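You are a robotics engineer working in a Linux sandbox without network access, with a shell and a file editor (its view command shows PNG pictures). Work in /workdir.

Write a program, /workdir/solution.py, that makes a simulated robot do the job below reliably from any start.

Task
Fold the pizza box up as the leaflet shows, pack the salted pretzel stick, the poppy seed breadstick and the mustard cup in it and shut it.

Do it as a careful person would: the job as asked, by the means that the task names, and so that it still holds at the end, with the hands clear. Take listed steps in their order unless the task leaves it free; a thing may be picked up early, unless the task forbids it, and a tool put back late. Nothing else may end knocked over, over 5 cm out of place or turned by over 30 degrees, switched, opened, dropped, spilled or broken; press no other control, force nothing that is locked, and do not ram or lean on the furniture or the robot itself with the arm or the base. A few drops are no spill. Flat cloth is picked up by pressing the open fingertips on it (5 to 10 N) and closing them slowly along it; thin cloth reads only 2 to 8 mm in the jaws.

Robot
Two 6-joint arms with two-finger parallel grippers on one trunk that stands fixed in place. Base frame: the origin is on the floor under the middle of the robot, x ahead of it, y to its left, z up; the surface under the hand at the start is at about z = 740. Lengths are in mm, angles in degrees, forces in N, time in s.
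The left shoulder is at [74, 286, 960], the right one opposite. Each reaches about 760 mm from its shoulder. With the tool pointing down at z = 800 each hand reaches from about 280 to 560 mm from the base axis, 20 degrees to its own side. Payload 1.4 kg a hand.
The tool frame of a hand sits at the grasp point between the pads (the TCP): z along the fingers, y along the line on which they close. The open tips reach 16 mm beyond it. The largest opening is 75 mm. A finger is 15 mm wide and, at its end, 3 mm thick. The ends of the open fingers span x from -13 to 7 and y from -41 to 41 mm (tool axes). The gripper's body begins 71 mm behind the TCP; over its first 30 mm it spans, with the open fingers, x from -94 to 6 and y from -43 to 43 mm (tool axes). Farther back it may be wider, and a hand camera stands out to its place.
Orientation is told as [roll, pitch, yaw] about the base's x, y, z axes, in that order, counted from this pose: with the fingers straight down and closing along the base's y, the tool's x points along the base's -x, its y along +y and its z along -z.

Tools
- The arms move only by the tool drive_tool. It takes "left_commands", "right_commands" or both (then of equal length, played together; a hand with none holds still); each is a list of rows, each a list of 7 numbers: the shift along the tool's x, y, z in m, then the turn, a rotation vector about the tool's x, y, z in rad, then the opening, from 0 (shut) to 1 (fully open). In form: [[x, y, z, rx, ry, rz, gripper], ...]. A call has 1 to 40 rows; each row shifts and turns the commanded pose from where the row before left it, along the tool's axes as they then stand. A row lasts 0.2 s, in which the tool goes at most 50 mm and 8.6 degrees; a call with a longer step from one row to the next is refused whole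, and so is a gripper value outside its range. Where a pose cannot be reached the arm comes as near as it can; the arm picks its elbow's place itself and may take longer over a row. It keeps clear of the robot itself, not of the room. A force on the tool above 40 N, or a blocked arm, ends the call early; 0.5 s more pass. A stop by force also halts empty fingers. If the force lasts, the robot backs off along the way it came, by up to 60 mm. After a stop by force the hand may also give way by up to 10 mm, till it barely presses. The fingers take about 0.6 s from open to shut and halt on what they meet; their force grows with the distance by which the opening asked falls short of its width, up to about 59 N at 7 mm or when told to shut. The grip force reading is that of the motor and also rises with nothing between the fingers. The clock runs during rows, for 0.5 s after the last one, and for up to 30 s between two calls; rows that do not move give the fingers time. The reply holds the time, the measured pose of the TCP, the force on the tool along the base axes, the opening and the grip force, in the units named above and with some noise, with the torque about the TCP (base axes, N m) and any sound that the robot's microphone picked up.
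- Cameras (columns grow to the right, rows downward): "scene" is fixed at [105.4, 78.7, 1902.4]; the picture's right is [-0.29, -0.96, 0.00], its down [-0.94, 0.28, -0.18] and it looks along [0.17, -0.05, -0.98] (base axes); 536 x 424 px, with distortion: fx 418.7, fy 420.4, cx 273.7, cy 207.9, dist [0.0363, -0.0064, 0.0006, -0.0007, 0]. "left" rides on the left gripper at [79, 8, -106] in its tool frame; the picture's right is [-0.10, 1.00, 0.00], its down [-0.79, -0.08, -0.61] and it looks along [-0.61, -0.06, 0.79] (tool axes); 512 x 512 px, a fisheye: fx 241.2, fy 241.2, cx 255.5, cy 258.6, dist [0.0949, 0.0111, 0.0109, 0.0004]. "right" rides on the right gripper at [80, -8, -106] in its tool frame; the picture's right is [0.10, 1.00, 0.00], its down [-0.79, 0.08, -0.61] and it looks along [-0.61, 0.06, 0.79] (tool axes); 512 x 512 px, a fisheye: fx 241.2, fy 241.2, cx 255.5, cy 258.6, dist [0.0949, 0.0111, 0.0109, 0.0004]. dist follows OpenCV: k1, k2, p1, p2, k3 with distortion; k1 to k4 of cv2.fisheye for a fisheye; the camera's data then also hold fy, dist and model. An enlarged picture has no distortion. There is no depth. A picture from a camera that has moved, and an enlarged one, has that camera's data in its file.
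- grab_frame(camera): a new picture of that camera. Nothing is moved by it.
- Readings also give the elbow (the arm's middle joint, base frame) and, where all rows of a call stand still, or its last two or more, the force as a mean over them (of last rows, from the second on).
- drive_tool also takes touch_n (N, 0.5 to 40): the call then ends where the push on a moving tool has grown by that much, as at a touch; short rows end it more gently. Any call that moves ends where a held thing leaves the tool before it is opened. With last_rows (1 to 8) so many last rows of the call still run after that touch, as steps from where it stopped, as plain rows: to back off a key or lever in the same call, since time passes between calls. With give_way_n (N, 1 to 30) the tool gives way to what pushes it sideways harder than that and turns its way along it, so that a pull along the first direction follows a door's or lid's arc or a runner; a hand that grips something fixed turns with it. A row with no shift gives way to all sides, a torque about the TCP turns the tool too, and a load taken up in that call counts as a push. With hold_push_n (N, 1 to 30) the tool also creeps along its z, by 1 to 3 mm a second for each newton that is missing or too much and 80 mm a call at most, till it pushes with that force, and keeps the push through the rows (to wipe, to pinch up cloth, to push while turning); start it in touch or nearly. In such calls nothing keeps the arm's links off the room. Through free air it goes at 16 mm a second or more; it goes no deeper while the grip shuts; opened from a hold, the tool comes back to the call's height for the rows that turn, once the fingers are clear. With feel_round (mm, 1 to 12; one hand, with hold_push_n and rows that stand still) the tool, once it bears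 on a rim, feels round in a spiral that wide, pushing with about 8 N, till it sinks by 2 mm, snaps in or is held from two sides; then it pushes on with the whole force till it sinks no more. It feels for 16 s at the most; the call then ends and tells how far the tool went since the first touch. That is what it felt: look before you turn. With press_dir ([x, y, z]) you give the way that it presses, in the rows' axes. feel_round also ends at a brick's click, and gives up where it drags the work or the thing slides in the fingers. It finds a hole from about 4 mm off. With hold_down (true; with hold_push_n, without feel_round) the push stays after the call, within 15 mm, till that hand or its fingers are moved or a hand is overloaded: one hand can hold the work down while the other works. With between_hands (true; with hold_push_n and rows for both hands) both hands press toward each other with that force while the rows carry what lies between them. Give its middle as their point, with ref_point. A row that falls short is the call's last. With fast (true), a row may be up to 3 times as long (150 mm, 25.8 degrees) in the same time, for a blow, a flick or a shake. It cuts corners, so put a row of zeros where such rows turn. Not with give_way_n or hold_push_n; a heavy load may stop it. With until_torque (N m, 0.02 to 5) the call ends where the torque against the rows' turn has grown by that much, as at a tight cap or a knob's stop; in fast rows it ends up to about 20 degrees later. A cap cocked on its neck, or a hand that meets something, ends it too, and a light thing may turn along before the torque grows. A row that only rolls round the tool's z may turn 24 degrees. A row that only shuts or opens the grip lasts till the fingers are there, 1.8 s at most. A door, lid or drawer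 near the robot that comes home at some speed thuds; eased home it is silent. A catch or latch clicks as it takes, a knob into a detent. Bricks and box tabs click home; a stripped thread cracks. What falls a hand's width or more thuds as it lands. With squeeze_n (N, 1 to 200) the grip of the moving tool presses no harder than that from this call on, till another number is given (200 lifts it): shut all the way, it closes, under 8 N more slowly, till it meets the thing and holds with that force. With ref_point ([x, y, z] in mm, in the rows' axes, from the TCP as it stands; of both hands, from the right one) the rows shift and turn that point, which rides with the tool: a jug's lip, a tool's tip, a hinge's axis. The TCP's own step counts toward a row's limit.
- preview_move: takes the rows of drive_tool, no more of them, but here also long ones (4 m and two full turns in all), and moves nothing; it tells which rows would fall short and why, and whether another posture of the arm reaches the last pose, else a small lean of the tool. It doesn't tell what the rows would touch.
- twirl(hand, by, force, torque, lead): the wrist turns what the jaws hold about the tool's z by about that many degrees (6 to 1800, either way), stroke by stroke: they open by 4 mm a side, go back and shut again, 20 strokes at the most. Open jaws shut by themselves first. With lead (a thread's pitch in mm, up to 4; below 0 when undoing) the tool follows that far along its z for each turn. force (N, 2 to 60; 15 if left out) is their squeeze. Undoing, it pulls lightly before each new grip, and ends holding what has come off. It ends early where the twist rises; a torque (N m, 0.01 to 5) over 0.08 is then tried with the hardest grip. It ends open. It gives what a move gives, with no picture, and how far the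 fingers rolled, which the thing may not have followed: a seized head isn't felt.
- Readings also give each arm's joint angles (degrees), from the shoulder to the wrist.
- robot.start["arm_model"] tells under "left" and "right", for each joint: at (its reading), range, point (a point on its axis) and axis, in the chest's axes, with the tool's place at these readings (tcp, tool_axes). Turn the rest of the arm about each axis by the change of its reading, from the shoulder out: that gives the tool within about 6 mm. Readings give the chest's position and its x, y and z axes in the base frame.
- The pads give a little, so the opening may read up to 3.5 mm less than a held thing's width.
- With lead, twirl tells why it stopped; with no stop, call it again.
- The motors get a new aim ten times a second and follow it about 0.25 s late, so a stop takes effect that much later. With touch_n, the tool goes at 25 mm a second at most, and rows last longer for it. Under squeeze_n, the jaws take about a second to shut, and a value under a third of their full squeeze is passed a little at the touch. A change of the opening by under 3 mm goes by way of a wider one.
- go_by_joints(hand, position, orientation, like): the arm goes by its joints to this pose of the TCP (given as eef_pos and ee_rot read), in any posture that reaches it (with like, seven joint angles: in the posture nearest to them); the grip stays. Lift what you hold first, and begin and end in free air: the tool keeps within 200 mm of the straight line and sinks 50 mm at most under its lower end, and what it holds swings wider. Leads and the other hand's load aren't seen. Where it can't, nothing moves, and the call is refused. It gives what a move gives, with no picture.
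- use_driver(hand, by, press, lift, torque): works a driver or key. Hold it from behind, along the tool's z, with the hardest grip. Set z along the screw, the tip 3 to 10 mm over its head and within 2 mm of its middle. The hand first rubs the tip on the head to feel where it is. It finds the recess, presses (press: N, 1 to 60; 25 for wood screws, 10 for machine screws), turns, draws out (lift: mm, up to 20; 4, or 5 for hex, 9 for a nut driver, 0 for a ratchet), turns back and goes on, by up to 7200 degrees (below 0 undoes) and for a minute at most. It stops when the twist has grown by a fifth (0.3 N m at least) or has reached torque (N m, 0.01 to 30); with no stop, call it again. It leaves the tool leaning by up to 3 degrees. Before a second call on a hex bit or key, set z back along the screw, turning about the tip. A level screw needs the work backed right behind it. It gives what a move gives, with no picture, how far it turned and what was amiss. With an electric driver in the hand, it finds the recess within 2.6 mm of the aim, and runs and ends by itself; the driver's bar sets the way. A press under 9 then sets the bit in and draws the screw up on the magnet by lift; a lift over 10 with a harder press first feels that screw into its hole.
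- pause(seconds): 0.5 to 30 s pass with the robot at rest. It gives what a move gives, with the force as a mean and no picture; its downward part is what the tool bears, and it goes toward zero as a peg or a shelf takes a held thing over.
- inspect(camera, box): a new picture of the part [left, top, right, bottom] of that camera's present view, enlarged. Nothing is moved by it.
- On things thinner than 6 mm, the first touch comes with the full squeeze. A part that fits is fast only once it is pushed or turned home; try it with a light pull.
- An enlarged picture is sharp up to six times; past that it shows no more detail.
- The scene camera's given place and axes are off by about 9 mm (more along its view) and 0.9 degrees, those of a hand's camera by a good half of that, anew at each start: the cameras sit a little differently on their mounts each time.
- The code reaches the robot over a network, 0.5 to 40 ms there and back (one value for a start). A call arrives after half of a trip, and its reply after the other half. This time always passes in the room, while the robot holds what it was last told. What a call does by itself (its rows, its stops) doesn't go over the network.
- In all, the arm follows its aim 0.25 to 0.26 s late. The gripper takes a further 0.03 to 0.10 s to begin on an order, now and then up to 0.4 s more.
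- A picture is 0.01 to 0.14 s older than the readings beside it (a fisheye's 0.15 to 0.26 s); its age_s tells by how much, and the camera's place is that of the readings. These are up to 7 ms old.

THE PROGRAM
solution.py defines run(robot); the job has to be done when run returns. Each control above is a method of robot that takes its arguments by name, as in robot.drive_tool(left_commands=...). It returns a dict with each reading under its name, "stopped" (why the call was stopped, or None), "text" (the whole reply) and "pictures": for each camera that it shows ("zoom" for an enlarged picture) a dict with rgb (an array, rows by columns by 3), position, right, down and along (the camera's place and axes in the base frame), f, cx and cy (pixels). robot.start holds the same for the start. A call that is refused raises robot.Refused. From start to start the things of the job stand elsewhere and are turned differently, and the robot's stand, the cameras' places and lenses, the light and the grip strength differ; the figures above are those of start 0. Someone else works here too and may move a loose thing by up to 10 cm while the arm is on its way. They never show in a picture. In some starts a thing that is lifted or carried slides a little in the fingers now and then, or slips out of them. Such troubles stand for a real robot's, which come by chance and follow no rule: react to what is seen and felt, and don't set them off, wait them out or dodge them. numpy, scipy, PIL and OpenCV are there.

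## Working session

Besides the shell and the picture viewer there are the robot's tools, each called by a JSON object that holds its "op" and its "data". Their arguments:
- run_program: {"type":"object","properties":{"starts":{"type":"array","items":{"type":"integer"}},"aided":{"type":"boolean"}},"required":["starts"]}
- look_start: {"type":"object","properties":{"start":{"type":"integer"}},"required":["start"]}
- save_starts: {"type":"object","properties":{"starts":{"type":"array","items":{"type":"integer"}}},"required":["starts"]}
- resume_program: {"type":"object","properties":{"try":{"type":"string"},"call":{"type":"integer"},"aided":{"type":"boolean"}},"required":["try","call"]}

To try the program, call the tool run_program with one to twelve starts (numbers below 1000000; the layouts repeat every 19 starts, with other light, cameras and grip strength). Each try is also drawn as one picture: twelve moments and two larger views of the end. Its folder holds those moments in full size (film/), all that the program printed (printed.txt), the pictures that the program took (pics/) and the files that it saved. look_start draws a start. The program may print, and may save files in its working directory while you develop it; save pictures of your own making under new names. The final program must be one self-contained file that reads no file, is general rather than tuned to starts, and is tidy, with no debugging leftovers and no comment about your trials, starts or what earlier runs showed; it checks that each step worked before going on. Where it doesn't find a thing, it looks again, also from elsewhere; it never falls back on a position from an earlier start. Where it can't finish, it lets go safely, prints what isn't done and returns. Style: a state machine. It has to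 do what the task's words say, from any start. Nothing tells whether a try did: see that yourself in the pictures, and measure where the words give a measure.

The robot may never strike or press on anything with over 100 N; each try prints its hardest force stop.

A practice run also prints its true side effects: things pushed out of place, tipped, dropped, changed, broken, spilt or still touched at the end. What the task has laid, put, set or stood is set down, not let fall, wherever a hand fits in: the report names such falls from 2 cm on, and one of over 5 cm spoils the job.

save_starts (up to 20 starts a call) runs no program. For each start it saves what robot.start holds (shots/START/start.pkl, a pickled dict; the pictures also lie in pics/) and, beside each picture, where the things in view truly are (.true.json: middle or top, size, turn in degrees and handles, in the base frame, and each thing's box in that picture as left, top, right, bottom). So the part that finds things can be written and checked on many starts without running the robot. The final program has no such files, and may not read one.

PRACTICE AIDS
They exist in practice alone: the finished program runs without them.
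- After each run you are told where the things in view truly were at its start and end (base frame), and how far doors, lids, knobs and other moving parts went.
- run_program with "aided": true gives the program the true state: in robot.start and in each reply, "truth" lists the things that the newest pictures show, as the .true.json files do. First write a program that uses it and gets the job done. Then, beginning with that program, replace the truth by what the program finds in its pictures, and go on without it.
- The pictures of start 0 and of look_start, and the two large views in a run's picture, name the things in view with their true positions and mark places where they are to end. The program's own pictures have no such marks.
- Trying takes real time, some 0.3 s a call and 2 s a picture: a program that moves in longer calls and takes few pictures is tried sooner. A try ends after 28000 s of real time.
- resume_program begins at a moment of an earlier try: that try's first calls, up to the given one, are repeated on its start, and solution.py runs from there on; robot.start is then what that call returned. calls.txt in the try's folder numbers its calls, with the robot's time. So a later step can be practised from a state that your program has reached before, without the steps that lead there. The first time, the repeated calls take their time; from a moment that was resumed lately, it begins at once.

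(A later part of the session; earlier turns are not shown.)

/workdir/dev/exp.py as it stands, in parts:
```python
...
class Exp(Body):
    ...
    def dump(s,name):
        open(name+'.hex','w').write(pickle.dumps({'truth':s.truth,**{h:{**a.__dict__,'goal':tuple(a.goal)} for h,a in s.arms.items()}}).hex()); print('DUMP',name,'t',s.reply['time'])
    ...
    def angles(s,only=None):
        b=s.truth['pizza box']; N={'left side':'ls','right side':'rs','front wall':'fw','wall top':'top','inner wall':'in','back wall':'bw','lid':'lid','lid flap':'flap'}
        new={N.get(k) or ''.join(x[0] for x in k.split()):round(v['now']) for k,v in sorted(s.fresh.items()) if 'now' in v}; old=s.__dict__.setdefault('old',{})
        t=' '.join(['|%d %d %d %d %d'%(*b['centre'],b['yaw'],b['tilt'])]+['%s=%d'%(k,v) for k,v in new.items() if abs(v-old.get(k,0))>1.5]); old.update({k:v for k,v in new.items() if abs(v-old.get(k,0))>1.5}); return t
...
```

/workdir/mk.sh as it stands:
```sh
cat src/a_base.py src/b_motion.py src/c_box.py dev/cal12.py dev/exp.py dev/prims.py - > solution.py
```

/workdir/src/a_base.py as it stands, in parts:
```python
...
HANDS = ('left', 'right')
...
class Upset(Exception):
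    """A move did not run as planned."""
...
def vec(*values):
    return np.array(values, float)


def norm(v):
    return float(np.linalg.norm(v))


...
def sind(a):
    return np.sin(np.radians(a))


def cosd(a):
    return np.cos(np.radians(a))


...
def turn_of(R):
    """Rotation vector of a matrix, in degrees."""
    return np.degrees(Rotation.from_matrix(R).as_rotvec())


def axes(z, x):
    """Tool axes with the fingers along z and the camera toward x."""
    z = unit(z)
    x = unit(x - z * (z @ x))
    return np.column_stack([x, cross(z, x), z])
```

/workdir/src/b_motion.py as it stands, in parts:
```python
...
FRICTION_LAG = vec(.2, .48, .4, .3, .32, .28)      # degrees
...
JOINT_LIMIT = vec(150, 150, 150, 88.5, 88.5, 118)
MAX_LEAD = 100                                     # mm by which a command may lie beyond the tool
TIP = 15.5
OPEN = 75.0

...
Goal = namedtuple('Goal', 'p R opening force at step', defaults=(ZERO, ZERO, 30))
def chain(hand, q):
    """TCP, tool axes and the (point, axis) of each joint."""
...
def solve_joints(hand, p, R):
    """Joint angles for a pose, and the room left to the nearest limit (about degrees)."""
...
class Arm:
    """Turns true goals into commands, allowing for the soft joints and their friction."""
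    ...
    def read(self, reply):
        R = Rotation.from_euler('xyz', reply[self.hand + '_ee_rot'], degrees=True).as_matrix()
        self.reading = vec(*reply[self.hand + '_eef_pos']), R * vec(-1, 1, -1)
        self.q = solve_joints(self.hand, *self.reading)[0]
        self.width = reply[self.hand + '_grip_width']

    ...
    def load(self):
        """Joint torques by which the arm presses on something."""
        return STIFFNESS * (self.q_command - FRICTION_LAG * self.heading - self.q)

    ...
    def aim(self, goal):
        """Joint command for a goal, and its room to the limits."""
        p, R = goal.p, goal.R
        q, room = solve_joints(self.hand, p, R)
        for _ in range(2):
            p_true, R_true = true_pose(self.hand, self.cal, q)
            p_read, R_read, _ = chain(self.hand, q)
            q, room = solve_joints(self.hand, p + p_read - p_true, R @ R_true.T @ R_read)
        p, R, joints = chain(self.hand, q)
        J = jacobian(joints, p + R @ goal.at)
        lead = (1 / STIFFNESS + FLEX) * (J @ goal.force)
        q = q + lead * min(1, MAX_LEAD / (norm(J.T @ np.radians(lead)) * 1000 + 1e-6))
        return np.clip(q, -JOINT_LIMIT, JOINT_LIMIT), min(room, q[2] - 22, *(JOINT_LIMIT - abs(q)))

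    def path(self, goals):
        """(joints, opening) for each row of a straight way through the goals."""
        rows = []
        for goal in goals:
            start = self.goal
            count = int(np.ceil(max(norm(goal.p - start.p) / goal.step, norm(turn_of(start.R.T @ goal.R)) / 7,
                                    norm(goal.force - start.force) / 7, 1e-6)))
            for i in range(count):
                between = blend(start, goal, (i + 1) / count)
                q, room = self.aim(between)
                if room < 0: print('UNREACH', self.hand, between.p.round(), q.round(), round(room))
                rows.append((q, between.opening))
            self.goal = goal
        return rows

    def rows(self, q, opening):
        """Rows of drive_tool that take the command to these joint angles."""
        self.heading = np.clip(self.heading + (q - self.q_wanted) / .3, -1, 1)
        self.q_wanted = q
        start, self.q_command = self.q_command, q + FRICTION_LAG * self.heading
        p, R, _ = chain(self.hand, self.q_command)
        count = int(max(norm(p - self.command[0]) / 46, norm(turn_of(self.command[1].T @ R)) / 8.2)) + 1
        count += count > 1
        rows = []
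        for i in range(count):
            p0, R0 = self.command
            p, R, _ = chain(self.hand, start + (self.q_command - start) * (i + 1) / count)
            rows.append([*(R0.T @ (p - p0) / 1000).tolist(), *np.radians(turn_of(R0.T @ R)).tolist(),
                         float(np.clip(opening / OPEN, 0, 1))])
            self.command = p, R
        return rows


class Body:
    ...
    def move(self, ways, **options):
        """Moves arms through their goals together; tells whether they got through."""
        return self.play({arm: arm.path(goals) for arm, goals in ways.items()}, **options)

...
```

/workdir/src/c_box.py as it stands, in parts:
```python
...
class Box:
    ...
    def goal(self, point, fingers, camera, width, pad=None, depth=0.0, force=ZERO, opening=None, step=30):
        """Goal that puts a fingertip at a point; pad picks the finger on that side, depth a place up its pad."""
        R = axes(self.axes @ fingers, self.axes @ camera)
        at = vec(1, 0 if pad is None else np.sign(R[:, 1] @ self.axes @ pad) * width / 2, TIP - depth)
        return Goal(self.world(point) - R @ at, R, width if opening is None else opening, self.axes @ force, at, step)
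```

{"op": "run_program", "data": {"starts": [12], "aided": true}}

```text
start 12: the program crashed; ended at 18 s after 5 calls; force stops 0; side effects: snack box is still touched; picture: runs/031_start12/film.png
truly, at the start (base frame, mm): pizza box middle [417.0, -61.0, 741.0], turned 6.0 degrees; salted pretzel stick middle [316.0, -386.0, 766.0], turned 55.0 degrees; pizza box inside top [417.0, -59.0, 743.0], turned 6.0 degrees; poppy seed breadstick middle [372.0, -429.0, 766.0], turned 50.0 degrees; mustard cup middle [230.0, 421.0, 755.0], turned 170.0 degrees; pizza box left front ear middle [309.0, -200.0, 741.0], turned to -0.0 degrees (shut 90.0, open 0.0); pizza box inner wall middle [436.0, -245.0, 741.0], turned to 0.0 degrees (shut 90.0, open 0.0); pizza box wall top middle [433.0, -217.0, 741.0], turned to -0.0 degrees (shut 90.0, open 0.0); pizza box front wall middle [430.0, -188.0, 741.0], turned to -0.0 degrees (shut 90.0, open 0.0); white serving board middle [344.0, -408.0, 746.0], turned -37.0 degrees; pizza box lid flap middle [381.0, 304.0, 741.0], turned to 0.0 degrees (shut 90.0, open 0.0); pizza box left side middle [296.0, -73.0, 741.0], turned to 0.0 degrees (shut 90.0, open 0.0); pizza box left lid wing middle [281.0, 179.0, 741.0], turned to 0.0 degrees (shut 90.0, open 0.0); pizza box right front ear middle [551.0, -176.0, 741.0], turned to -0.0 degrees (shut 90.0, open 0.0); pizza box lid middle [393.0, 187.0, 741.0], turned to 0.0 degrees (shut 90.0, open 0.0); pizza box left back ear middle [283.0, 53.0, 741.0], turned to 0.0 degrees (shut 90.0, open 0.0)
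truly, at the end (base frame, mm): pizza box middle [385.0, -59.0, 741.0], turned 4.0 degrees; salted pretzel stick middle [316.0, -386.0, 766.0], turned 55.0 degrees; pizza box inside top [385.0, -57.0, 743.0], turned 4.0 degrees; poppy seed breadstick middle [372.0, -429.0, 766.0], turned 50.0 degrees; mustard cup middle [230.0, 421.0, 755.0], turned 170.0 degrees; pizza box back wall middle [377.0, 68.0, 741.0], turned to 0.1 degrees (shut 90.0, open 0.0); pizza box left side middle [263.0, -67.0, 742.0], turned to 0.2 degrees (shut 90.0, open 0.0); pizza box left front ear middle [272.0, -194.0, 742.0], turned to 0.0 degrees (shut 90.0, open 0.0); pizza box left back ear middle [255.0, 60.0, 742.0], turned to 0.2 degrees (shut 90.0, open 0.0); pizza box right back ear middle [498.0, 76.0, 742.0], turned to 0.0 degrees (shut 90.0, open 0.0); pizza box front wall middle [393.0, -186.0, 742.0], turned to 0.0 degrees (shut 90.0, open 0.0); pizza box right side middle [507.0, -51.0, 742.0], turned to 0.1 degrees (shut 90.0, open 0.0); pizza box wall top middle [395.0, -215.0, 742.0], turned to -0.0 degrees (shut 90.0, open 0.0); pizza box lid middle [368.0, 190.0, 742.0], turned to -0.0 degrees (shut 90.0, open 0.0); pizza box inner wall middle [397.0, -243.0, 742.0], turned to -0.0 degrees (shut 90.0, open 0.0); pizza box left lid wing middle [256.0, 186.0, 742.0], turned to 0.1 degrees (shut 90.0, open 0.0)
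truly, parts that move: pizza box left front ear turns from 90 (shut) to 0 (open) degrees: -0 at the start, -0 to -0 on the way, 0 at the end; pizza box inner wall turns from 90 (shut) to 0 (open) degrees: 0 at the start, 0 to 0 on the way, -0 at the end; pizza box wall top turns from 90 (shut) to 0 (open) degrees: -0 at the start, -0 to -0 on the way, -0 at the end; pizza box front wall turns from 90 (shut) to 0 (open) degrees: -0 at the start, -0 to -0 on the way, 0 at the end; pizza box lid flap turns from 90 (shut) to 0 (open) degrees: 0 at the start, 0 to 0 on the way, 0 at the end; pizza box left side turns from 90 (shut) to 0 (open) degrees: 0 at the start, 0 to 0.2 on the way, 0.2 at the end; pizza box left lid wing turns from 90 (shut) to 0 (open) degrees: 0 at the start, 0 to 0.1 on the way, 0.1 at the end; pizza box right front ear turns from 90 (shut) to 0 (open) degrees: -0 at the start, -0 to -0 on the way, 0 at the end
drag [-43.5  11.1   3.2] F [-0.  -0.1 -8.4] 60.0 |385 -59 741 4 0
DUMP a t 13.6
!! 18.3 ["right hand out of reach, approached as far as the arm can: row 21 (row 21: the arm would meet the robot's body; short by 10.0 mm and 2.0 degrees)"]
Traceback (most recent call last):
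  File "solution.py", line 472, in run
    trial(G,R,name,-50,51.5,-Y,lean,t0,ff,sq)
    ~~~~~^^^^^^^^^^^^^^^^^^^^^^^^^^^^^^^^^^^^
  File "solution.py", line 457, in trial
    G.move({arm:[pose(t0,75,lift=25),pose(t0,75,lift=9,step=20),pose(t0,75,step=2.3),pose(t0,75,-Z*press)]})
    ~~~~~~^^^^^^^^^^^^^^^^^^^^^^^^^^^^^^^^^^^^^^^^^^^^^^^^^^^^^^^^^^^^^^^^^^^^^^^^^^^^^^^^^^^^^^^^^^^^^^^^^^
  File "solution.py", line 264, in move
    return self.play({arm: arm.path(goals) for arm, goals in ways.items()}, **options)
           ~~~~~~~~~^^^^^^^^^^^^^^^^^^^^^^^^^^^^^^^^^^^^^^^^^^^^^^^^^^^^^^^^^^^^^^^^^^
  File "solution.py", line 286, in play
    raise Upset(self.reply['stopped'] or 'a pose was out of reach')
<run_path>.Upset: a pose was out of reach
```

```bash
cd /workdir && cp e.py e_pinch.py && cat > e.py <<'E'
import re
def rowsto(arm,poses):
    p0,R0=arm.command; out=[]
    for p,R in poses:
        out.append([*(R0.T@(p-p0)/1000).tolist(),*np.radians(turn_of(R0.T@R)).tolist(),1.]); p0,R0=p,R
    return out
def run(robot):
    G=Exp(robot); R=G.R; L=G.L
    G.move({L:[Goal(vec(260,480,950),axes(-Z,-X),75)]})
    first=True
    for y in (-110,):
      for cam,cn in ((-X,'-X'),(-Y,'-Y'),(Y,'+Y')):
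        for tilt in (0,15,-15):
          res=[]
          for z in (700,730,755,790,830,870,920,980):
            Rm=axes(-Z*cosd(tilt)+X*sind(tilt),cam)
            xs=np.arange(390,85,-8)
            r=robot.preview_move(right_commands=rowsto(R,[(vec(390,-400,950),Rm)]+[(vec(x,y,z),Rm) for x in xs]))
            if first: print(r['text'][:600]); first=False
            m=re.search(r"row (\d+): ([^;]*); short by ([\d.]+)",r['text'])
            res.append('%d:%s'%(z,'-' if not m else '%d%s'%(xs[int(m[1])-2]+float(m[3]),'' if 'body' in m[2] else '?')))
          print(y,cn,tilt,*res)
E
sh mk.sh < e.py
```

```text
(no output)
```

{"op": "run_program", "data": {"starts": [12], "aided": true}}

```text
start 12: the program ran to its end; ended at 4 s after 73 calls; force stops 0; side effects: none; picture: runs/032_start12/film.png
truly, at the start (base frame, mm): pizza box middle [417.0, -61.0, 741.0], turned 6.0 degrees; salted pretzel stick middle [316.0, -386.0, 766.0], turned 55.0 degrees; pizza box inside top [417.0, -59.0, 743.0], turned 6.0 degrees; poppy seed breadstick middle [372.0, -429.0, 766.0], turned 50.0 degrees; mustard cup middle [230.0, 421.0, 755.0], turned 170.0 degrees; pizza box left front ear middle [309.0, -200.0, 741.0], turned to -0.0 degrees (shut 90.0, open 0.0); pizza box inner wall middle [436.0, -245.0, 741.0], turned to 0.0 degrees (shut 90.0, open 0.0); pizza box wall top middle [433.0, -217.0, 741.0], turned to -0.0 degrees (shut 90.0, open 0.0); pizza box front wall middle [430.0, -188.0, 741.0], turned to -0.0 degrees (shut 90.0, open 0.0); white serving board middle [344.0, -408.0, 746.0], turned -37.0 degrees; pizza box lid flap middle [381.0, 304.0, 741.0], turned to 0.0 degrees (shut 90.0, open 0.0); pizza box left side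 middle [296.0, -73.0, 741.0], turned to 0.0 degrees (shut 90.0, open 0.0); pizza box left lid wing middle [281.0, 179.0, 741.0], turned to 0.0 degrees (shut 90.0, open 0.0); pizza box right front ear middle [551.0, -176.0, 741.0], turned to -0.0 degrees (shut 90.0, open 0.0); pizza box lid middle [393.0, 187.0, 741.0], turned to 0.0 degrees (shut 90.0, open 0.0); pizza box left back ear middle [283.0, 53.0, 741.0], turned to 0.0 degrees (shut 90.0, open 0.0)
truly, at the end (base frame, mm): pizza box middle [417.0, -61.0, 741.0], turned 6.0 degrees; salted pretzel stick middle [316.0, -386.0, 766.0], turned 55.0 degrees; pizza box inside top [417.0, -59.0, 743.0], turned 6.0 degrees; poppy seed breadstick middle [372.0, -429.0, 766.0], turned 50.0 degrees; mustard cup middle [230.0, 421.0, 755.0], turned 170.0 degrees; pizza box left front ear middle [309.0, -200.0, 741.0], turned to -0.0 degrees (shut 90.0, open 0.0); pizza box inner wall middle [436.0, -245.0, 741.0], turned to 0.0 degrees (shut 90.0, open 0.0); pizza box wall top middle [433.0, -217.0, 741.0], turned to -0.0 degrees (shut 90.0, open 0.0); pizza box front wall middle [430.0, -188.0, 741.0], turned to -0.0 degrees (shut 90.0, open 0.0); white serving board middle [344.0, -408.0, 746.0], turned -37.0 degrees; pizza box left side middle [296.0, -73.0, 741.0], turned to 0.0 degrees (shut 90.0, open 0.0); pizza box lid flap middle [381.0, 304.0, 741.0], turned to 0.0 degrees (shut 90.0, open 0.0); pizza box right front ear middle [551.0, -176.0, 741.0], turned to -0.0 degrees (shut 90.0, open 0.0); pizza box left back ear middle [283.0, 53.0, 741.0], turned to 0.0 degrees (shut 90.0, open 0.0); pizza box left lid wing middle [281.0, 179.0, 741.0], turned to 0.0 degrees (shut 90.0, open 0.0); pizza box right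 side middle [539.0, -49.0, 741.0], turned to 0.0 degrees (shut 90.0, open 0.0)
truly, parts that move: pizza box left front ear turns from 90 (shut) to 0 (open) degrees: -0 at the start, -0 to -0 on the way, -0 at the end; pizza box inner wall turns from 90 (shut) to 0 (open) degrees: 0 at the start, 0 to 0 on the way, 0 at the end; pizza box wall top turns from 90 (shut) to 0 (open) degrees: -0 at the start, -0 to -0 on the way, -0 at the end; pizza box front wall turns from 90 (shut) to 0 (open) degrees: -0 at the start, -0 to -0 on the way, -0 at the end; pizza box lid flap turns from 90 (shut) to 0 (open) degrees: 0 at the start, 0 to 0 on the way, 0 at the end; pizza box left side turns from 90 (shut) to 0 (open) degrees: 0 at the start, 0 to 0 on the way, 0 at the end; pizza box left lid wing turns from 90 (shut) to 0 (open) degrees: 0 at the start, 0 to 0 on the way, 0 at the end; pizza box right front ear turns from 90 (shut) to 0 (open) degrees: -0 at the start, -0 to -0 on the way, -0 at the end
right hand would fall short: row 18, 19, 20, 21, 22, 23, 24, 25, 26, 27, 28, 29, 30, 31, 32, 33, 34, 35, 36, 37, 38, 39, 40 (row 18: the arm would meet the robot's body; short by 4.0 mm and 0.0 degrees; no clear posture reaches the last pose from here)
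-110 -X 0 700:266 730:266 755:171 790:171 830:171 870:171 920:- 980:-
-110 -X 15 700:293 730:294 755:294 790:187 830:177 870:166 920:- 980:-
-110 -X -15 700:109? 730:109? 755:109? 790:109? 830:109? 870:109? 920:109? 980:109?
-110 -Y 0 700:192 730:227 755:227 790:227 830:216 870:205 920:- 980:-
-110 -Y 15 700:234 730:228 755:242 790:242 830:232 870:204 920:- 980:-
-110 -Y -15 700:182 730:211 755:211 790:211 830:206 870:132 920:403? 980:669?
-110 +Y 0 700:327? 730:327? 755:327? 790:327? 830:327? 870:327? 920:327? 980:327?
-110 +Y 15 700:359? 730:359? 755:365? 790:365? 830:365? 870:365? 920:365? 980:365?
-110 +Y -15 700:98? 730:98? 755:98? 790:98? 830:98? 870:98? 920:98? 980:98?
```

```bash
cd /workdir && python - <<'E'
s=open('src/b_motion.py').read()
s=s.replace("""TIP = 15.5
""","""TRUNK_FRONT, TRUNK_TOP = 172, 900
HAND_CORNERS = np.array([(101, 20, -120), (101, -20, -120), (0, 62, -60), (0, -62, -60), (-55, 62, -75), (-55, -62, -75),
                         (-94, 43, -85), (-94, -43, -85)])
TIP = 15.5
""")
s=s.replace("""        return np.clip(q, -JOINT_LIMIT, JOINT_LIMIT), min""","""        p, R, _ = chain(self.hand, q)
        corners = p + HAND_CORNERS @ R.T
        overlap = np.minimum(TRUNK_FRONT - corners[:, 0], 3 * (TRUNK_TOP - corners[:, 2])).max()
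        if overlap > 0:
            q = solve_joints(self.hand, p + overlap * X, R)[0]
        return np.clip(q, -JOINT_LIMIT, JOINT_LIMIT), min""")
s=s.replace("""                if room < 0: print('UNREACH', self.hand, between.p.round(), q.round(), round(room))
""","""                if room < -1 and i == count - 1: print('UNREACH', self.hand[0], between.p.round(), q.round(), round(room))
""")
open('src/b_motion.py','w').write(s)
E
sed -i 's/pose(t0,75,-Z\*press)\]/pose(t0,75,-Z*press-out*min(ff,4))]/' e_pinch.py; sh mk.sh < e_pinch.py
```

```text
(no output)
```

{"op": "run_program", "data": {"starts": [12], "aided": true}}

```text
start 12: the program crashed; ended at 27 s after 10 calls; force stops 0; side effects: snack box is still touched; picture: runs/033_start12/film.png
truly, at the start (base frame, mm): pizza box middle [417.0, -61.0, 741.0], turned 6.0 degrees; salted pretzel stick middle [316.0, -386.0, 766.0], turned 55.0 degrees; pizza box inside top [417.0, -59.0, 743.0], turned 6.0 degrees; poppy seed breadstick middle [372.0, -429.0, 766.0], turned 50.0 degrees; mustard cup middle [230.0, 421.0, 755.0], turned 170.0 degrees; pizza box left front ear middle [309.0, -200.0, 741.0], turned to -0.0 degrees (shut 90.0, open 0.0); pizza box inner wall middle [436.0, -245.0, 741.0], turned to 0.0 degrees (shut 90.0, open 0.0); pizza box wall top middle [433.0, -217.0, 741.0], turned to -0.0 degrees (shut 90.0, open 0.0); pizza box front wall middle [430.0, -188.0, 741.0], turned to -0.0 degrees (shut 90.0, open 0.0); white serving board middle [344.0, -408.0, 746.0], turned -37.0 degrees; pizza box lid flap middle [381.0, 304.0, 741.0], turned to 0.0 degrees (shut 90.0, open 0.0); pizza box left side middle [296.0, -73.0, 741.0], turned to 0.0 degrees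 (shut 90.0, open 0.0); pizza box left lid wing middle [281.0, 179.0, 741.0], turned to 0.0 degrees (shut 90.0, open 0.0); pizza box right front ear middle [551.0, -176.0, 741.0], turned to -0.0 degrees (shut 90.0, open 0.0); pizza box lid middle [393.0, 187.0, 741.0], turned to 0.0 degrees (shut 90.0, open 0.0); pizza box left back ear middle [283.0, 53.0, 741.0], turned to 0.0 degrees (shut 90.0, open 0.0)
truly, at the end (base frame, mm): pizza box middle [386.0, -59.0, 741.0], turned 4.0 degrees; salted pretzel stick middle [316.0, -386.0, 766.0], turned 55.0 degrees; pizza box inside top [386.0, -57.0, 743.0], turned 4.0 degrees; poppy seed breadstick middle [372.0, -429.0, 766.0], turned 50.0 degrees; mustard cup middle [230.0, 421.0, 755.0], turned 170.0 degrees; pizza box back wall middle [377.0, 68.0, 742.0], turned to 0.2 degrees (shut 90.0, open 0.0); pizza box left side middle [264.0, -68.0, 742.0], turned to 0.1 degrees (shut 90.0, open 0.0); pizza box left front ear middle [274.0, -195.0, 742.0], turned to 0.0 degrees (shut 90.0, open 0.0); pizza box left back ear middle [255.0, 59.0, 742.0], turned to 0.2 degrees (shut 90.0, open 0.0); pizza box right back ear middle [499.0, 77.0, 742.0], turned to 0.2 degrees (shut 90.0, open 0.0); pizza box front wall middle [396.0, -185.0, 742.0], turned to 0.0 degrees (shut 90.0, open 0.0); pizza box right side middle [508.0, -50.0, 742.0], turned to 0.1 degrees (shut 90.0, open 0.0); pizza box wall top middle [398.0, -214.0, 742.0], turned to 0.0 degrees (shut 90.0, open 0.0); pizza box lid middle [368.0, 190.0, 742.0], turned to -0.2 degrees (shut 90.0, open 0.0); pizza box inner wall middle [400.0, -243.0, 742.0], turned to -0.0 degrees (shut 90.0, open 0.0); pizza box left lid wing middle [256.0, 185.0, 742.0], turned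 to 0.1 degrees (shut 90.0, open 0.0)
truly, parts that move: pizza box left front ear turns from 90 (shut) to 0 (open) degrees: -0 at the start, -0 to -0 on the way, 0 at the end; pizza box inner wall turns from 90 (shut) to 0 (open) degrees: 0 at the start, 0 to 0 on the way, -0 at the end; pizza box wall top turns from 90 (shut) to 0 (open) degrees: -0 at the start, -0 to -0 on the way, 0 at the end; pizza box front wall turns from 90 (shut) to 0 (open) degrees: -0 at the start, -0 to -0 on the way, 0 at the end; pizza box lid flap turns from 90 (shut) to 0 (open) degrees: 0 at the start, 0 to 0 on the way, 0 at the end; pizza box left side turns from 90 (shut) to 0 (open) degrees: 0 at the start, 0 to 14.1 on the way, 0.1 at the end; pizza box left lid wing turns from 90 (shut) to 0 (open) degrees: 0 at the start, 0 to 0.1 on the way, 0.1 at the end; pizza box right front ear turns from 90 (shut) to 0 (open) degrees: -0 at the start, -0 to -0 on the way, 0 at the end
drag [-43.5  11.1   3.2] F [-0.  -0.1 -8.4] 60.0 |385 -59 741 4 0
DUMP a t 13.6
n 0.25 -3 1.5 13 [81.6 4.1|146.0 1.6 w64 g12 a0.2][82.7 3.7|145.2 13.4 w63 g13 a14.1][82.7 3.8|145.1 13.4 w63 g11 a14.1] rest 0
!! 27.0 ["right hand out of reach, approached as far as the arm can: row 9 (row 9: the arm would meet the robot's body; short by 11.0 mm and 2.0 degrees)"]
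Traceback (most recent call last):
  File "solution.py", line 480, in run
    trial(G,R,name,-50,51.5,-Y,lean,t0,ff,sq)
    ~~~~~^^^^^^^^^^^^^^^^^^^^^^^^^^^^^^^^^^^^
  File "solution.py", line 465, in trial
    G.move({arm:[pose(t0,75,lift=25),pose(t0,75,lift=9,step=20),pose(t0,75,step=2.3),pose(t0,75,-Z*press-out*min(ff,4))]})
    ~~~~~~^^^^^^^^^^^^^^^^^^^^^^^^^^^^^^^^^^^^^^^^^^^^^^^^^^^^^^^^^^^^^^^^^^^^^^^^^^^^^^^^^^^^^^^^^^^^^^^^^^^^^^^^^^^^^^^^
  File "solution.py", line 272, in move
    return self.play({arm: arm.path(goals) for arm, goals in ways.items()}, **options)
           ~~~~~~~~~^^^^^^^^^^^^^^^^^^^^^^^^^^^^^^^^^^^^^^^^^^^^^^^^^^^^^^^^^^^^^^^^^^
  File "solution.py", line 294, in play
    raise Upset(self.reply['stopped'] or 'a pose was out of reach')
<run_path>.Upset: a pose was out of reach
```

```bash
cd /workdir && cat > e.py <<'E'
import re
def rowsto(arm,poses,o):
    p0,R0=arm.command; out=[]
    for p,R in poses:
        out.append([*(R0.T@(p-p0)/1000).tolist(),*np.radians(turn_of(R0.T@R)).tolist(),o]); p0,R0=p,R
    return out
def run(robot):
    G=Exp(robot); R=G.R; L=G.L
    G.move({L:[Goal(vec(260,480,950),axes(-Z,-X),75)]})
    rng=np.random.default_rng(0); data=[]
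    while len(data)<260:
        if len(data)==200 and R.width>10: G.move({R:[R.goal._replace(opening=0)]*4})
        o=R.goal.opening/75
        yaw=rng.uniform(100,330); z=rng.uniform(700,850); y=rng.uniform(-260,60)
        Rm=axes(vec(rng.uniform(-.5,.3),rng.uniform(-.4,.6),-1),vec(cosd(yaw),sind(yaw),0))
        if min(solve_joints('right',vec(x,y,z),Rm)[1] for x in (200,270,340))<2: continue
        def probe(xs):
            r=robot.preview_move(right_commands=rowsto(R,[(vec(340,-300,900),Rm),(vec(340,y,z),Rm)]+[(vec(x,y,z),Rm) for x in xs],o))
            m=re.search(r"row (\d+): ([^;]*); short by ([\d.]+)",r['text'])
            return (None,None) if not m else (xs[max(0,int(m[1])-3)],m[2] if int(m[1])>2 else 'early')
        x,why=probe(np.arange(330,150,-5))
        data.append((x,y,z,Rm,o,why))
    pickle.dump(data,open('body.pkl','wb'))
E
sh mk.sh < e.py
```

```text
(no output)
```

{"op": "run_program", "data": {"starts": [12], "aided": true}}

```text
start 12: the program ran to its end; ended at 14 s after 262 calls; force stops 0; side effects: none; picture: runs/034_start12/film.png
truly, at the start (base frame, mm): pizza box middle [417.0, -61.0, 741.0], turned 6.0 degrees; salted pretzel stick middle [316.0, -386.0, 766.0], turned 55.0 degrees; pizza box inside top [417.0, -59.0, 743.0], turned 6.0 degrees; poppy seed breadstick middle [372.0, -429.0, 766.0], turned 50.0 degrees; mustard cup middle [230.0, 421.0, 755.0], turned 170.0 degrees; pizza box left front ear middle [309.0, -200.0, 741.0], turned to -0.0 degrees (shut 90.0, open 0.0); pizza box inner wall middle [436.0, -245.0, 741.0], turned to 0.0 degrees (shut 90.0, open 0.0); pizza box wall top middle [433.0, -217.0, 741.0], turned to -0.0 degrees (shut 90.0, open 0.0); pizza box front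 wall middle [430.0, -188.0, 741.0], turned to -0.0 degrees (shut 90.0, open 0.0); white serving board middle [344.0, -408.0, 746.0], turned -37.0 degrees; pizza box lid flap middle [381.0, 304.0, 741.0], turned to 0.0 degrees (shut 90.0, open 0.0); pizza box left side middle [296.0, -73.0, 741.0], turned to 0.0 degrees (shut 90.0, open 0.0); pizza box left lid wing middle [281.0, 179.0, 741.0], turned to 0.0 degrees (shut 90.0, open 0.0); pizza box right front ear middle [551.0, -176.0, 741.0], turned to -0.0 degrees (shut 90.0, open 0.0); pizza box lid middle [393.0, 187.0, 741.0], turned to 0.0 degrees (shut 90.0, open 0.0); pizza box left back ear middle [283.0, 53.0, 741.0], turned to 0.0 degrees (shut 90.0, open 0.0)
truly, at the end (base frame, mm): pizza box middle [417.0, -61.0, 741.0], turned 6.0 degrees; salted pretzel stick middle [316.0, -386.0, 766.0], turned 55.0 degrees; pizza box inside top [417.0, -59.0, 743.0], turned 6.0 degrees; poppy seed breadstick middle [372.0, -429.0, 766.0], turned 50.0 degrees; mustard cup middle [230.0, 421.0, 755.0], turned 170.0 degrees; pizza box left front ear middle [309.0, -200.0, 741.0], turned to -0.0 degrees (shut 90.0, open 0.0); pizza box inner wall middle [436.0, -245.0, 741.0], turned to 0.0 degrees (shut 90.0, open 0.0); pizza box wall top middle [433.0, -217.0, 741.0], turned to -0.0 degrees (shut 90.0, open 0.0); pizza box front wall middle [430.0, -188.0, 741.0], turned to -0.0 degrees (shut 90.0, open 0.0); white serving board middle [344.0, -408.0, 746.0], turned -37.0 degrees; pizza box left side middle [296.0, -73.0, 741.0], turned to 0.0 degrees (shut 90.0, open 0.0); pizza box lid flap middle [381.0, 304.0, 741.0], turned to 0.0 degrees (shut 90.0, open 0.0); pizza box right front ear middle [551.0, -176.0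, 741.0], turned to -0.0 degrees (shut 90.0, open 0.0); pizza box left back ear middle [283.0, 53.0, 741.0], turned to 0.0 degrees (shut 90.0, open 0.0); pizza box left lid wing middle [281.0, 179.0, 741.0], turned to 0.0 degrees (shut 90.0, open 0.0); pizza box right side middle [539.0, -49.0, 741.0], turned to 0.0 degrees (shut 90.0, open 0.0)
truly, parts that move: pizza box left front ear turns from 90 (shut) to 0 (open) degrees: -0 at the start, -0 to -0 on the way, -0 at the end; pizza box inner wall turns from 90 (shut) to 0 (open) degrees: 0 at the start, 0 to 0 on the way, 0 at the end; pizza box wall top turns from 90 (shut) to 0 (open) degrees: -0 at the start, -0 to -0 on the way, -0 at the end; pizza box front wall turns from 90 (shut) to 0 (open) degrees: -0 at the start, -0 to -0 on the way, -0 at the end; pizza box lid flap turns from 90 (shut) to 0 (open) degrees: 0 at the start, 0 to 0 on the way, 0 at the end; pizza box left side turns from 90 (shut) to 0 (open) degrees: 0 at the start, 0 to 0 on the way, 0 at the end; pizza box left lid wing turns from 90 (shut) to 0 (open) degrees: 0 at the start, 0 to 0 on the way, 0 at the end; pizza box right front ear turns from 90 (shut) to 0 (open) degrees: -0 at the start, -0 to -0 on the way, -0 at the end
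```

```bash
cd /workdir && cat > t.py <<'E'
import pickle,numpy as np
from collections import Counter
from scipy.optimize import least_squares
np.set_printoptions(precision=1,suppress=True,linewidth=200)
D=pickle.load(open('runs/034_start12/body.pkl','rb'))
print(Counter(d[5] for d in D))
D=[d for d in D if d[5] and 'body' in d[5]]
x=np.array([d[0] for d in D])+2.5; y=np.array([d[1] for d in D]); z=np.array([d[2] for d in D]); R=np.array([d[3] for d in D]); o=np.array([d[4] for d in D])
C=np.array([(101, 20, -120), (101, -20, -120), (0, 62, -60), (0, -62, -60), (-55, 62, -75), (-55, -62, -75),(-94, 43, -85), (-94, -43, -85)],float)
def pred(C,F=172,T=900):
    w=np.einsum('nij,kj->nki',R,C); lim=F-w[:,:,0]-3*np.maximum(0,z[:,None]+w[:,:,2]-T); return lim.max(1),lim.argmax(1)
p,k=pred(C); e=x-p
print(np.percentile(e,[0,10,50,90,100]))
for i in np.argsort(-e)[:14]: print(e[i].round(),k[i],x[i],y[i].round(),z[i].round(),o[i],(-R[i,0]*10).round(1))
def mk(v):
    h=v[:15].reshape(5,3); return np.r_[h,h*[1,-1,1]]
v0=np.r_[C[::2].ravel(),0,40,0,870]
def f(v):
    e=x-pred(mk(v),165,v[15])[0]; return np.r_[np.where(e>0,e*6,np.sign(e)*np.sqrt(abs(e))*2),(v-v0)*.1]
s=least_squares(f,v0); print(s.x); e=x-pred(mk(s.x),165,s.x[15])[0]; print(np.percentile(e,[0,10,25,50,90,100])); print(np.percentile(e[o<.5],[0,10,25,50,90,100]))
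E
python t.py
```

```text
Counter({"the arm would meet the robot's body": 241, 'early': 18, None: 1})
[-114.4  -56.   -13.7    6.3   73.8]
74.0 2 197.5 -136.0 840.0 1.0 [6.9 6.6 3.2]
57.0 3 192.5 -230.0 841.0 1.0 [ 7.3 -5.2  4.4]
52.0 2 202.5 -188.0 834.0 1.0 [-3.4  8.4  4.2]
48.0 2 182.5 -252.0 841.0 1.0 [ 9.  -2.8  3.3]
45.0 3 182.5 -127.0 848.0 1.0 [9.1 2.6 3.1]
30.0 2 197.5 -237.0 844.0 1.0 [5.6 8.2 0.9]
27.0 3 187.5 -188.0 833.0 1.0 [ 8.4 -4.   3.7]
19.0 2 177.5 -186.0 806.0 1.0 [9.3 1.1 3.4]
18.0 3 172.5 -159.0 849.0 1.0 [ 9.5 -0.1  3. ]
16.0 3 177.5 -211.0 837.0 1.0 [ 9.6 -1.   2.7]
15.0 2 202.5 -133.0 841.0 1.0 [0.4 9.8 1.9]
14.0 3 172.5 -214.0 786.0 1.0 [ 8.7 -2.1  4.4]
14.0 4 227.5 -174.0 744.0 1.0 [-4.   8.2  4.2]
12.0 3 192.5 -256.0 792.0 1.0 [ 7.9 -4.9  3.7]
[  98.4   15.9 -122.6    5.6   60.6  -55.8  -99.6   57.7  -61.4  -94.    43.   -85.     3.5   63.3    4.3  870.6]
[-65.5 -38.4 -20.9 -12.   -0.7   5.2]
[-65.5 -51.8 -44.2 -30.1  -6.5   0.8]
```

```bash
cd /workdir && python - <<'E'
s=open('src/b_motion.py').read()
a=s.index("TRUNK_FRONT, TRUNK_TOP"); b=s.index("TIP = 15.5"); s=s[:a]+s[b:]
a=s.index("        p, R, _ = chain(self.hand, q)\n        corners"); b=s.index("        return np.clip(q, -JOINT_LIMIT"); s=s[:a]+s[b:]
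a=s.index("    def rows(self, q, opening):")
s=s[:a]+'''    def commands(self, q, opening):
        """Commanded poses, one for each row, that take the arm to these joint angles."""
        self.heading = np.clip(self.heading + (q - self.q_wanted) / .3, -1, 1)
        self.q_wanted = q
        start, self.q_command = self.q_command, q + FRICTION_LAG * self.heading
        (p0, R0, _), (p, R, _) = chain(self.hand, start), chain(self.hand, self.q_command)
        count = int(max(norm(p - p0) / 40, norm(turn_of(R0.T @ R)) / 8.2)) + 1
        count += count > 1
        return [Goal(*chain(self.hand, start + (self.q_command - start) * (i + 1) / count)[:2], opening)
                for i in range(count)]

    def rows(self, commands):
        rows, (p0, R0) = [], self.command
        for p, R, opening, *_ in commands:
            rows.append([*(R0.T @ (p - p0) / 1000).tolist(), *np.radians(turn_of(R0.T @ R)).tolist(),
                         float(np.clip(opening / OPEN, 0, 1))])
            p0, R0 = p, R
        return rows


class Body:
    """Both arms behind one way of moving."""

    def __init__(self, robot):
        self.robot = robot
        self.reply = robot.start
        self.arms = {hand: Arm(hand, robot.start) for hand in HANDS}

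    def take(self, reply):
        self.reply = reply
        for arm in self.arms.values():
            arm.read(reply)

    def move(self, ways, **options):
        """Moves arms through their goals together."""
        return self.play({arm: arm.path(goals) for arm, goals in ways.items()}, **options)

    def play(self, paths, **options):
        length = max(map(len, paths.values()))
        self.heard = ''
        index = 0
        while index < length:
            batch = {arm: [] for arm in paths}
            size = 0
            while index < length and size < 30:
                for arm, path in paths.items():
                    batch[arm] += arm.commands(*path[min(index, len(path) - 1)])
                size = max(map(len, batch.values()))
                for commands in batch.values():
                    commands += commands[-1:] * (size - len(commands))
                index += 1
            self.take(self.robot.drive_tool(**self.cleared(batch), **options))
            for arm, commands in batch.items():
                arm.command = commands[-1][:2]
                arm.q_command = solve_joints(arm.hand, *arm.command)[0]
            text = self.reply['text']
            self.heard += text
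            odd=[l for l in text.split('\\n') if not l.startswith(('time','left_','right_','chest','left joints','right joints','stops so'))]
            if odd: print('!!',self.reply['time'],str(odd)[:230])
            if self.reply['stopped'] or 'hand out' in text:
                raise Upset(self.reply['stopped'] or 'a pose was out of reach')

    def cleared(self, batch):
        """Rows for these commands; those that a push would lead into the trunk are moved off it."""
        for _ in range(9):
            rows = {arm.hand + '_commands': arm.rows(commands) for arm, commands in batch.items()}
            text = self.robot.preview_move(**rows)['text']
            short = re.search(r'(left|right) hand would fall short: row ([\\d, ]+) \\(row \\d+: ([^;]*)', text)
            if not short:
                if _: print('shifted',_*5)
                return rows
            if 'body' not in short[3]:
                break
            commands = batch[self.arms[short[1]]]
            for i in map(int, short[2].split(',')):
                commands[i - 1] = commands[i - 1]._replace(p=commands[i - 1].p + 5 * X)
        raise Upset(text)
'''
open('src/b_motion.py','w').write(s)
s=open('src/a_base.py').read()
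s=s.replace("from collections","import re\nfrom collections")
open('src/a_base.py','w').write(s)
E
sh mk.sh < e_pinch.py
```

```text
(no output)
```

{"op": "run_program", "data": {"starts": [12], "aided": true}}

```text
start 12: the program crashed; ended at 141 s after 126 calls; force stops 1, the hardest at 40 N; side effects: snack box is still touched; snack box right side is still touched; picture: runs/035_start12/film.png
truly, at the start (base frame, mm): pizza box middle [417.0, -61.0, 741.0], turned 6.0 degrees; salted pretzel stick middle [316.0, -386.0, 766.0], turned 55.0 degrees; pizza box inside top [417.0, -59.0, 743.0], turned 6.0 degrees; poppy seed breadstick middle [372.0, -429.0, 766.0], turned 50.0 degrees; mustard cup middle [230.0, 421.0, 755.0], turned 170.0 degrees; pizza box left front ear middle [309.0, -200.0, 741.0], turned to -0.0 degrees (shut 90.0, open 0.0); pizza box inner wall middle [436.0, -245.0, 741.0], turned to 0.0 degrees (shut 90.0, open 0.0); pizza box wall top middle [433.0, -217.0, 741.0], turned to -0.0 degrees (shut 90.0, open 0.0); pizza box front wall middle [430.0, -188.0, 741.0], turned to -0.0 degrees (shut 90.0, open 0.0); white serving board middle [344.0, -408.0, 746.0], turned -37.0 degrees; pizza box lid flap middle [381.0, 304.0, 741.0], turned to 0.0 degrees (shut 90.0, open 0.0); pizza box left side middle [296.0, -73.0, 741.0], turned to 0.0 degrees (shut 90.0, open 0.0); pizza box left lid wing middle [281.0, 179.0, 741.0], turned to 0.0 degrees (shut 90.0, open 0.0); pizza box right front ear middle [551.0, -176.0, 741.0], turned to -0.0 degrees (shut 90.0, open 0.0); pizza box lid middle [393.0, 187.0, 741.0], turned to 0.0 degrees (shut 90.0, open 0.0); pizza box left back ear middle [283.0, 53.0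, 741.0], turned to 0.0 degrees (shut 90.0, open 0.0)
truly, at the end (base frame, mm): pizza box middle [391.0, -56.0, 741.0], turned 6.0 degrees; salted pretzel stick middle [316.0, -386.0, 766.0], turned 55.0 degrees; pizza box inside top [391.0, -54.0, 743.0], turned 6.0 degrees; poppy seed breadstick middle [372.0, -429.0, 766.0], turned 50.0 degrees; mustard cup middle [230.0, 421.0, 755.0], turned 170.0 degrees; pizza box back wall middle [377.0, 71.0, 742.0], turned to 0.1 degrees (shut 90.0, open 0.0); pizza box right side middle [512.0, -42.0, 743.0], turned to 3.4 degrees (shut 90.0, open 0.0); pizza box right front ear middle [526.0, -169.0, 743.0], turned to 0.9 degrees (shut 90.0, open 0.0); pizza box left back ear middle [256.0, 57.0, 744.0], turned to 0.4 degrees (shut 90.0, open 0.0); pizza box right back ear middle [499.0, 84.0, 743.0], turned to 0.8 degrees (shut 90.0, open 0.0); pizza box left side middle [270.0, -69.0, 744.0], turned to 6.2 degrees (shut 90.0, open 0.0); pizza box front wall middle [405.0, -182.0, 742.0], turned to 0.8 degrees (shut 90.0, open 0.0); pizza box wall top middle [408.0, -211.0, 742.0], turned to -0.0 degrees (shut 90.0, open 0.0); pizza box lid middle [364.0, 192.0, 742.0], turned to -0.1 degrees (shut 90.0, open 0.0); leaflet middle [674.0, 10.0, 873.0], turned -86.0 degrees; pizza box inner wall middle [411.0, -239.0, 743.0], turned to -0.1 degrees (shut 90.0, open 0.0)
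truly, parts that move: pizza box left front ear turns from 90 (shut) to 0 (open) degrees: -0 at the start, -0 to 0.4 on the way, 0.3 at the end; pizza box inner wall turns from 90 (shut) to 0 (open) degrees: 0 at the start, -0.1 to 0 on the way, -0.1 at the end; pizza box wall top turns from 90 (shut) to 0 (open) degrees: -0 at the start, -0 to -0 on the way, -0 at the end; pizza box front wall turns from 90 (shut) to 0 (open) degrees: -0 at the start, -0 to 1 on the way, 0.8 at the end; pizza box lid flap turns from 90 (shut) to 0 (open) degrees: 0 at the start, 0 to 0 on the way, 0 at the end; pizza box left side turns from 90 (shut) to 0 (open) degrees: 0 at the start, 0 to 21.9 on the way, 6.2 at the end; pizza box left lid wing turns from 90 (shut) to 0 (open) degrees: 0 at the start, 0 to 0.1 on the way, 0 at the end; pizza box right front ear turns from 90 (shut) to 0 (open) degrees: -0 at the start, -0 to 1.3 on the way, 0.9 at the end
5.5 12.5 w69 g12 a13.0][76.7 3.4|145.4 12.5 w69 g12 a13.0] rest 0
n 0.25 -6 6 13 [89.7 3.5|147.7 1.0 w58 g7 a0.1][91.7 3.6|145.3 15.2 w55 g8 a15.9][91.5 3.7|145.1 15.3 w55 g15 a16.0] rest 1
n 0 -3 1.5 13 [75.5 3.0|145.9 0.3 w70 g14 a1.5][76.2 3.0|145.3 12.1 w70 g11 a15.0][76.1 3.1|145.2 12.2 w70 g10 a15.0] rest 3
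n 0 -6 6 13 [88.7 2.6|148.6 0.0 w60 g6 a2.7][90.3 3.0|146.0 14.1 w57 g14 a18.5][90.3 3.0|145.8 14.1 w57 g14 a18.5] rest 4
n 0.25 -6 9 13 [89.8 4.0|150.0 1.5 w60 g6 a4.1][92.5 3.3|146.7 14.5 w55 g10 a19.0][92.3 3.3|146.5 14.5 w55 g10 a19.0] rest 5
n 0.25 -6 6 17 [91.2 4.0|146.2 1.5 w55 g10 a5.0][94.1 3.9|145.3 16.3 w53 g13 a21.9][98.0 3.9|145.3 15.8 w49 g14 a21.6] rest 6
f 0.25 -3 1.5 13 [87.5 4.8|147.9 2.5 w60 g9 a0.3][87.1 5.4|145.8 15.3 w60 g11 a14.5][87.1 5.4|145.8 15.3 w60 g11 a14.5] rest 0
f 0.25 -6 1.5 13 [104.7 5.0|147.8 2.7 w43 g6 a-0.0][106.5 5.8|126.5 11.3 w21 g0 a0.0][106.0 5.3|106.0 5.3 w0 g34 a0.0] rest 0
f 0.25 -3 6 13 [86.4 5.3|147.6 2.8 w61 g8 a0.1][88.3 5.4|146.2 15.0 w59 g10 a13.9][88.5 5.5|146.5 15.1 w59 g10 a13.9] rest 1
f 0.25 -6 6 13 [101.6 5.6|149.0 3.1 w48 g6 a0.4][102.8 7.3|145.8 18.6 w44 g12 a17.3][102.7 7.1|145.7 18.4 w44 g12 a17.3] rest 3
!! 140.5 ['stopped in row 2 (right hand): the force on the tool passed its limit at 40 N (the readings are from after the stop); the commanded pose is now the measured one']
Traceback (most recent call last):
  File "solution.py", line 492, in run
    trial(G,R,name,-50,51.5,-Y,lean,t0,ff,sq)
    ~~~~~^^^^^^^^^^^^^^^^^^^^^^^^^^^^^^^^^^^^
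  File "solution.py", line 484, in trial
    G.move({arm:[pose(0,75,-Z*5),pose(0,75),pose(0,75,lift=10),pose(0,75,lift=25)]},squeeze_n=200); G.see()
    ~~~~~~^^^^^^^^^^^^^^^^^^^^^^^^^^^^^^^^^^^^^^^^^^^^^^^^^^^^^^^^^^^^^^^^^^^^^^^^^^^^^^^^^^^^^^^^
  File "solution.py", line 267, in move
    return self.play({arm: arm.path(goals) for arm, goals in ways.items()}, **options)
           ~~~~~~~~~^^^^^^^^^^^^^^^^^^^^^^^^^^^^^^^^^^^^^^^^^^^^^^^^^^^^^^^^^^^^^^^^^^
  File "solution.py", line 292, in play
    raise Upset(self.reply['stopped'] or 'a pose was out of reach')
<run_path>.Upset: stopped in row 2 (right hand): the force on the tool passed its limit at 40 N (the readings are from after the stop); the commanded pose is now the measured one
```

```bash
cd /workdir && head -20 runs/035_start12/printed.txt | cut -c1-170; tail -8 runs/035_start12/calls.txt | cut -c1-200
```

```text
drag [-44.   10.9   3.2] F [ 0.  -0.  -8.4] 59.9 |385 -59 741 4 0
DUMP a t 13.7
n 0.25 -3 1.5 13 [81.3 4.0|145.6 1.7 w64 g12 a0.1][82.0 3.8|145.1 12.9 w64 g9 a13.4][81.7 3.8|144.9 12.9 w64 g8 a13.4] rest 0
shifted 10
n 0.25 -6 1.5 13 [89.3 3.1|152.3 0.7 w63 g8 a0.1][87.9 3.8|132.7 11.1 w45 g0 a0.1][89.0 3.6|102.4 5.1 w14 g0 a0.1] rest 0
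n 0.25 -3 6 13 [76.0 3.3|145.9 1.1 w70 g8 a0.1][76.8 3.4|145.5 12.5 w69 g12 a13.0][76.7 3.4|145.4 12.5 w69 g12 a13.0] rest 0
n 0.25 -6 6 13 [89.7 3.5|147.7 1.0 w58 g7 a0.1][91.7 3.6|145.3 15.2 w55 g8 a15.9][91.5 3.7|145.1 15.3 w55 g15 a16.0] rest 1
n 0 -3 1.5 13 [75.5 3.0|145.9 0.3 w70 g14 a1.5][76.2 3.0|145.3 12.1 w70 g11 a15.0][76.1 3.1|145.2 12.2 w70 g10 a15.0] rest 3
n 0 -6 6 13 [88.7 2.6|148.6 0.0 w60 g6 a2.7][90.3 3.0|146.0 14.1 w57 g14 a18.5][90.3 3.0|145.8 14.1 w57 g14 a18.5] rest 4
n 0.25 -6 9 13 [89.8 4.0|150.0 1.5 w60 g6 a4.1][92.5 3.3|146.7 14.5 w55 g10 a19.0][92.3 3.3|146.5 14.5 w55 g10 a19.0] rest 5
n 0.25 -6 6 17 [91.2 4.0|146.2 1.5 w55 g10 a5.0][94.1 3.9|145.3 16.3 w53 g13 a21.9][98.0 3.9|145.3 15.8 w49 g14 a21.6] rest 6
f 0.25 -3 1.5 13 [87.5 4.8|147.9 2.5 w60 g9 a0.3][87.1 5.4|145.8 15.3 w60 g11 a14.5][87.1 5.4|145.8 15.3 w60 g11 a14.5] rest 0
f 0.25 -6 1.5 13 [104.7 5.0|147.8 2.7 w43 g6 a-0.0][106.5 5.8|126.5 11.3 w21 g0 a0.0][106.0 5.3|106.0 5.3 w0 g34 a0.0] rest 0
f 0.25 -3 6 13 [86.4 5.3|147.6 2.8 w61 g8 a0.1][88.3 5.4|146.2 15.0 w59 g10 a13.9][88.5 5.5|146.5 15.1 w59 g10 a13.9] rest 1
f 0.25 -6 6 13 [101.6 5.6|149.0 3.1 w48 g6 a0.4][102.8 7.3|145.8 18.6 w44 g12 a17.3][102.7 7.1|145.7 18.4 w44 g12 a17.3] rest 3
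!! 140.5 ['stopped in row 2 (right hand): the force on the tool passed its limit at 40 N (the readings are from after the stop); the commanded pose is now the measured on
Traceback (most recent call last):
119 134.3 s drive_tool
120 134.3 s preview_move
121 135.9 s drive_tool
122 136.0 s preview_move
123 137.7 s drive_tool
124 139.7 s pause
125 139.7 s preview_move
126 140.5 s drive_tool
```

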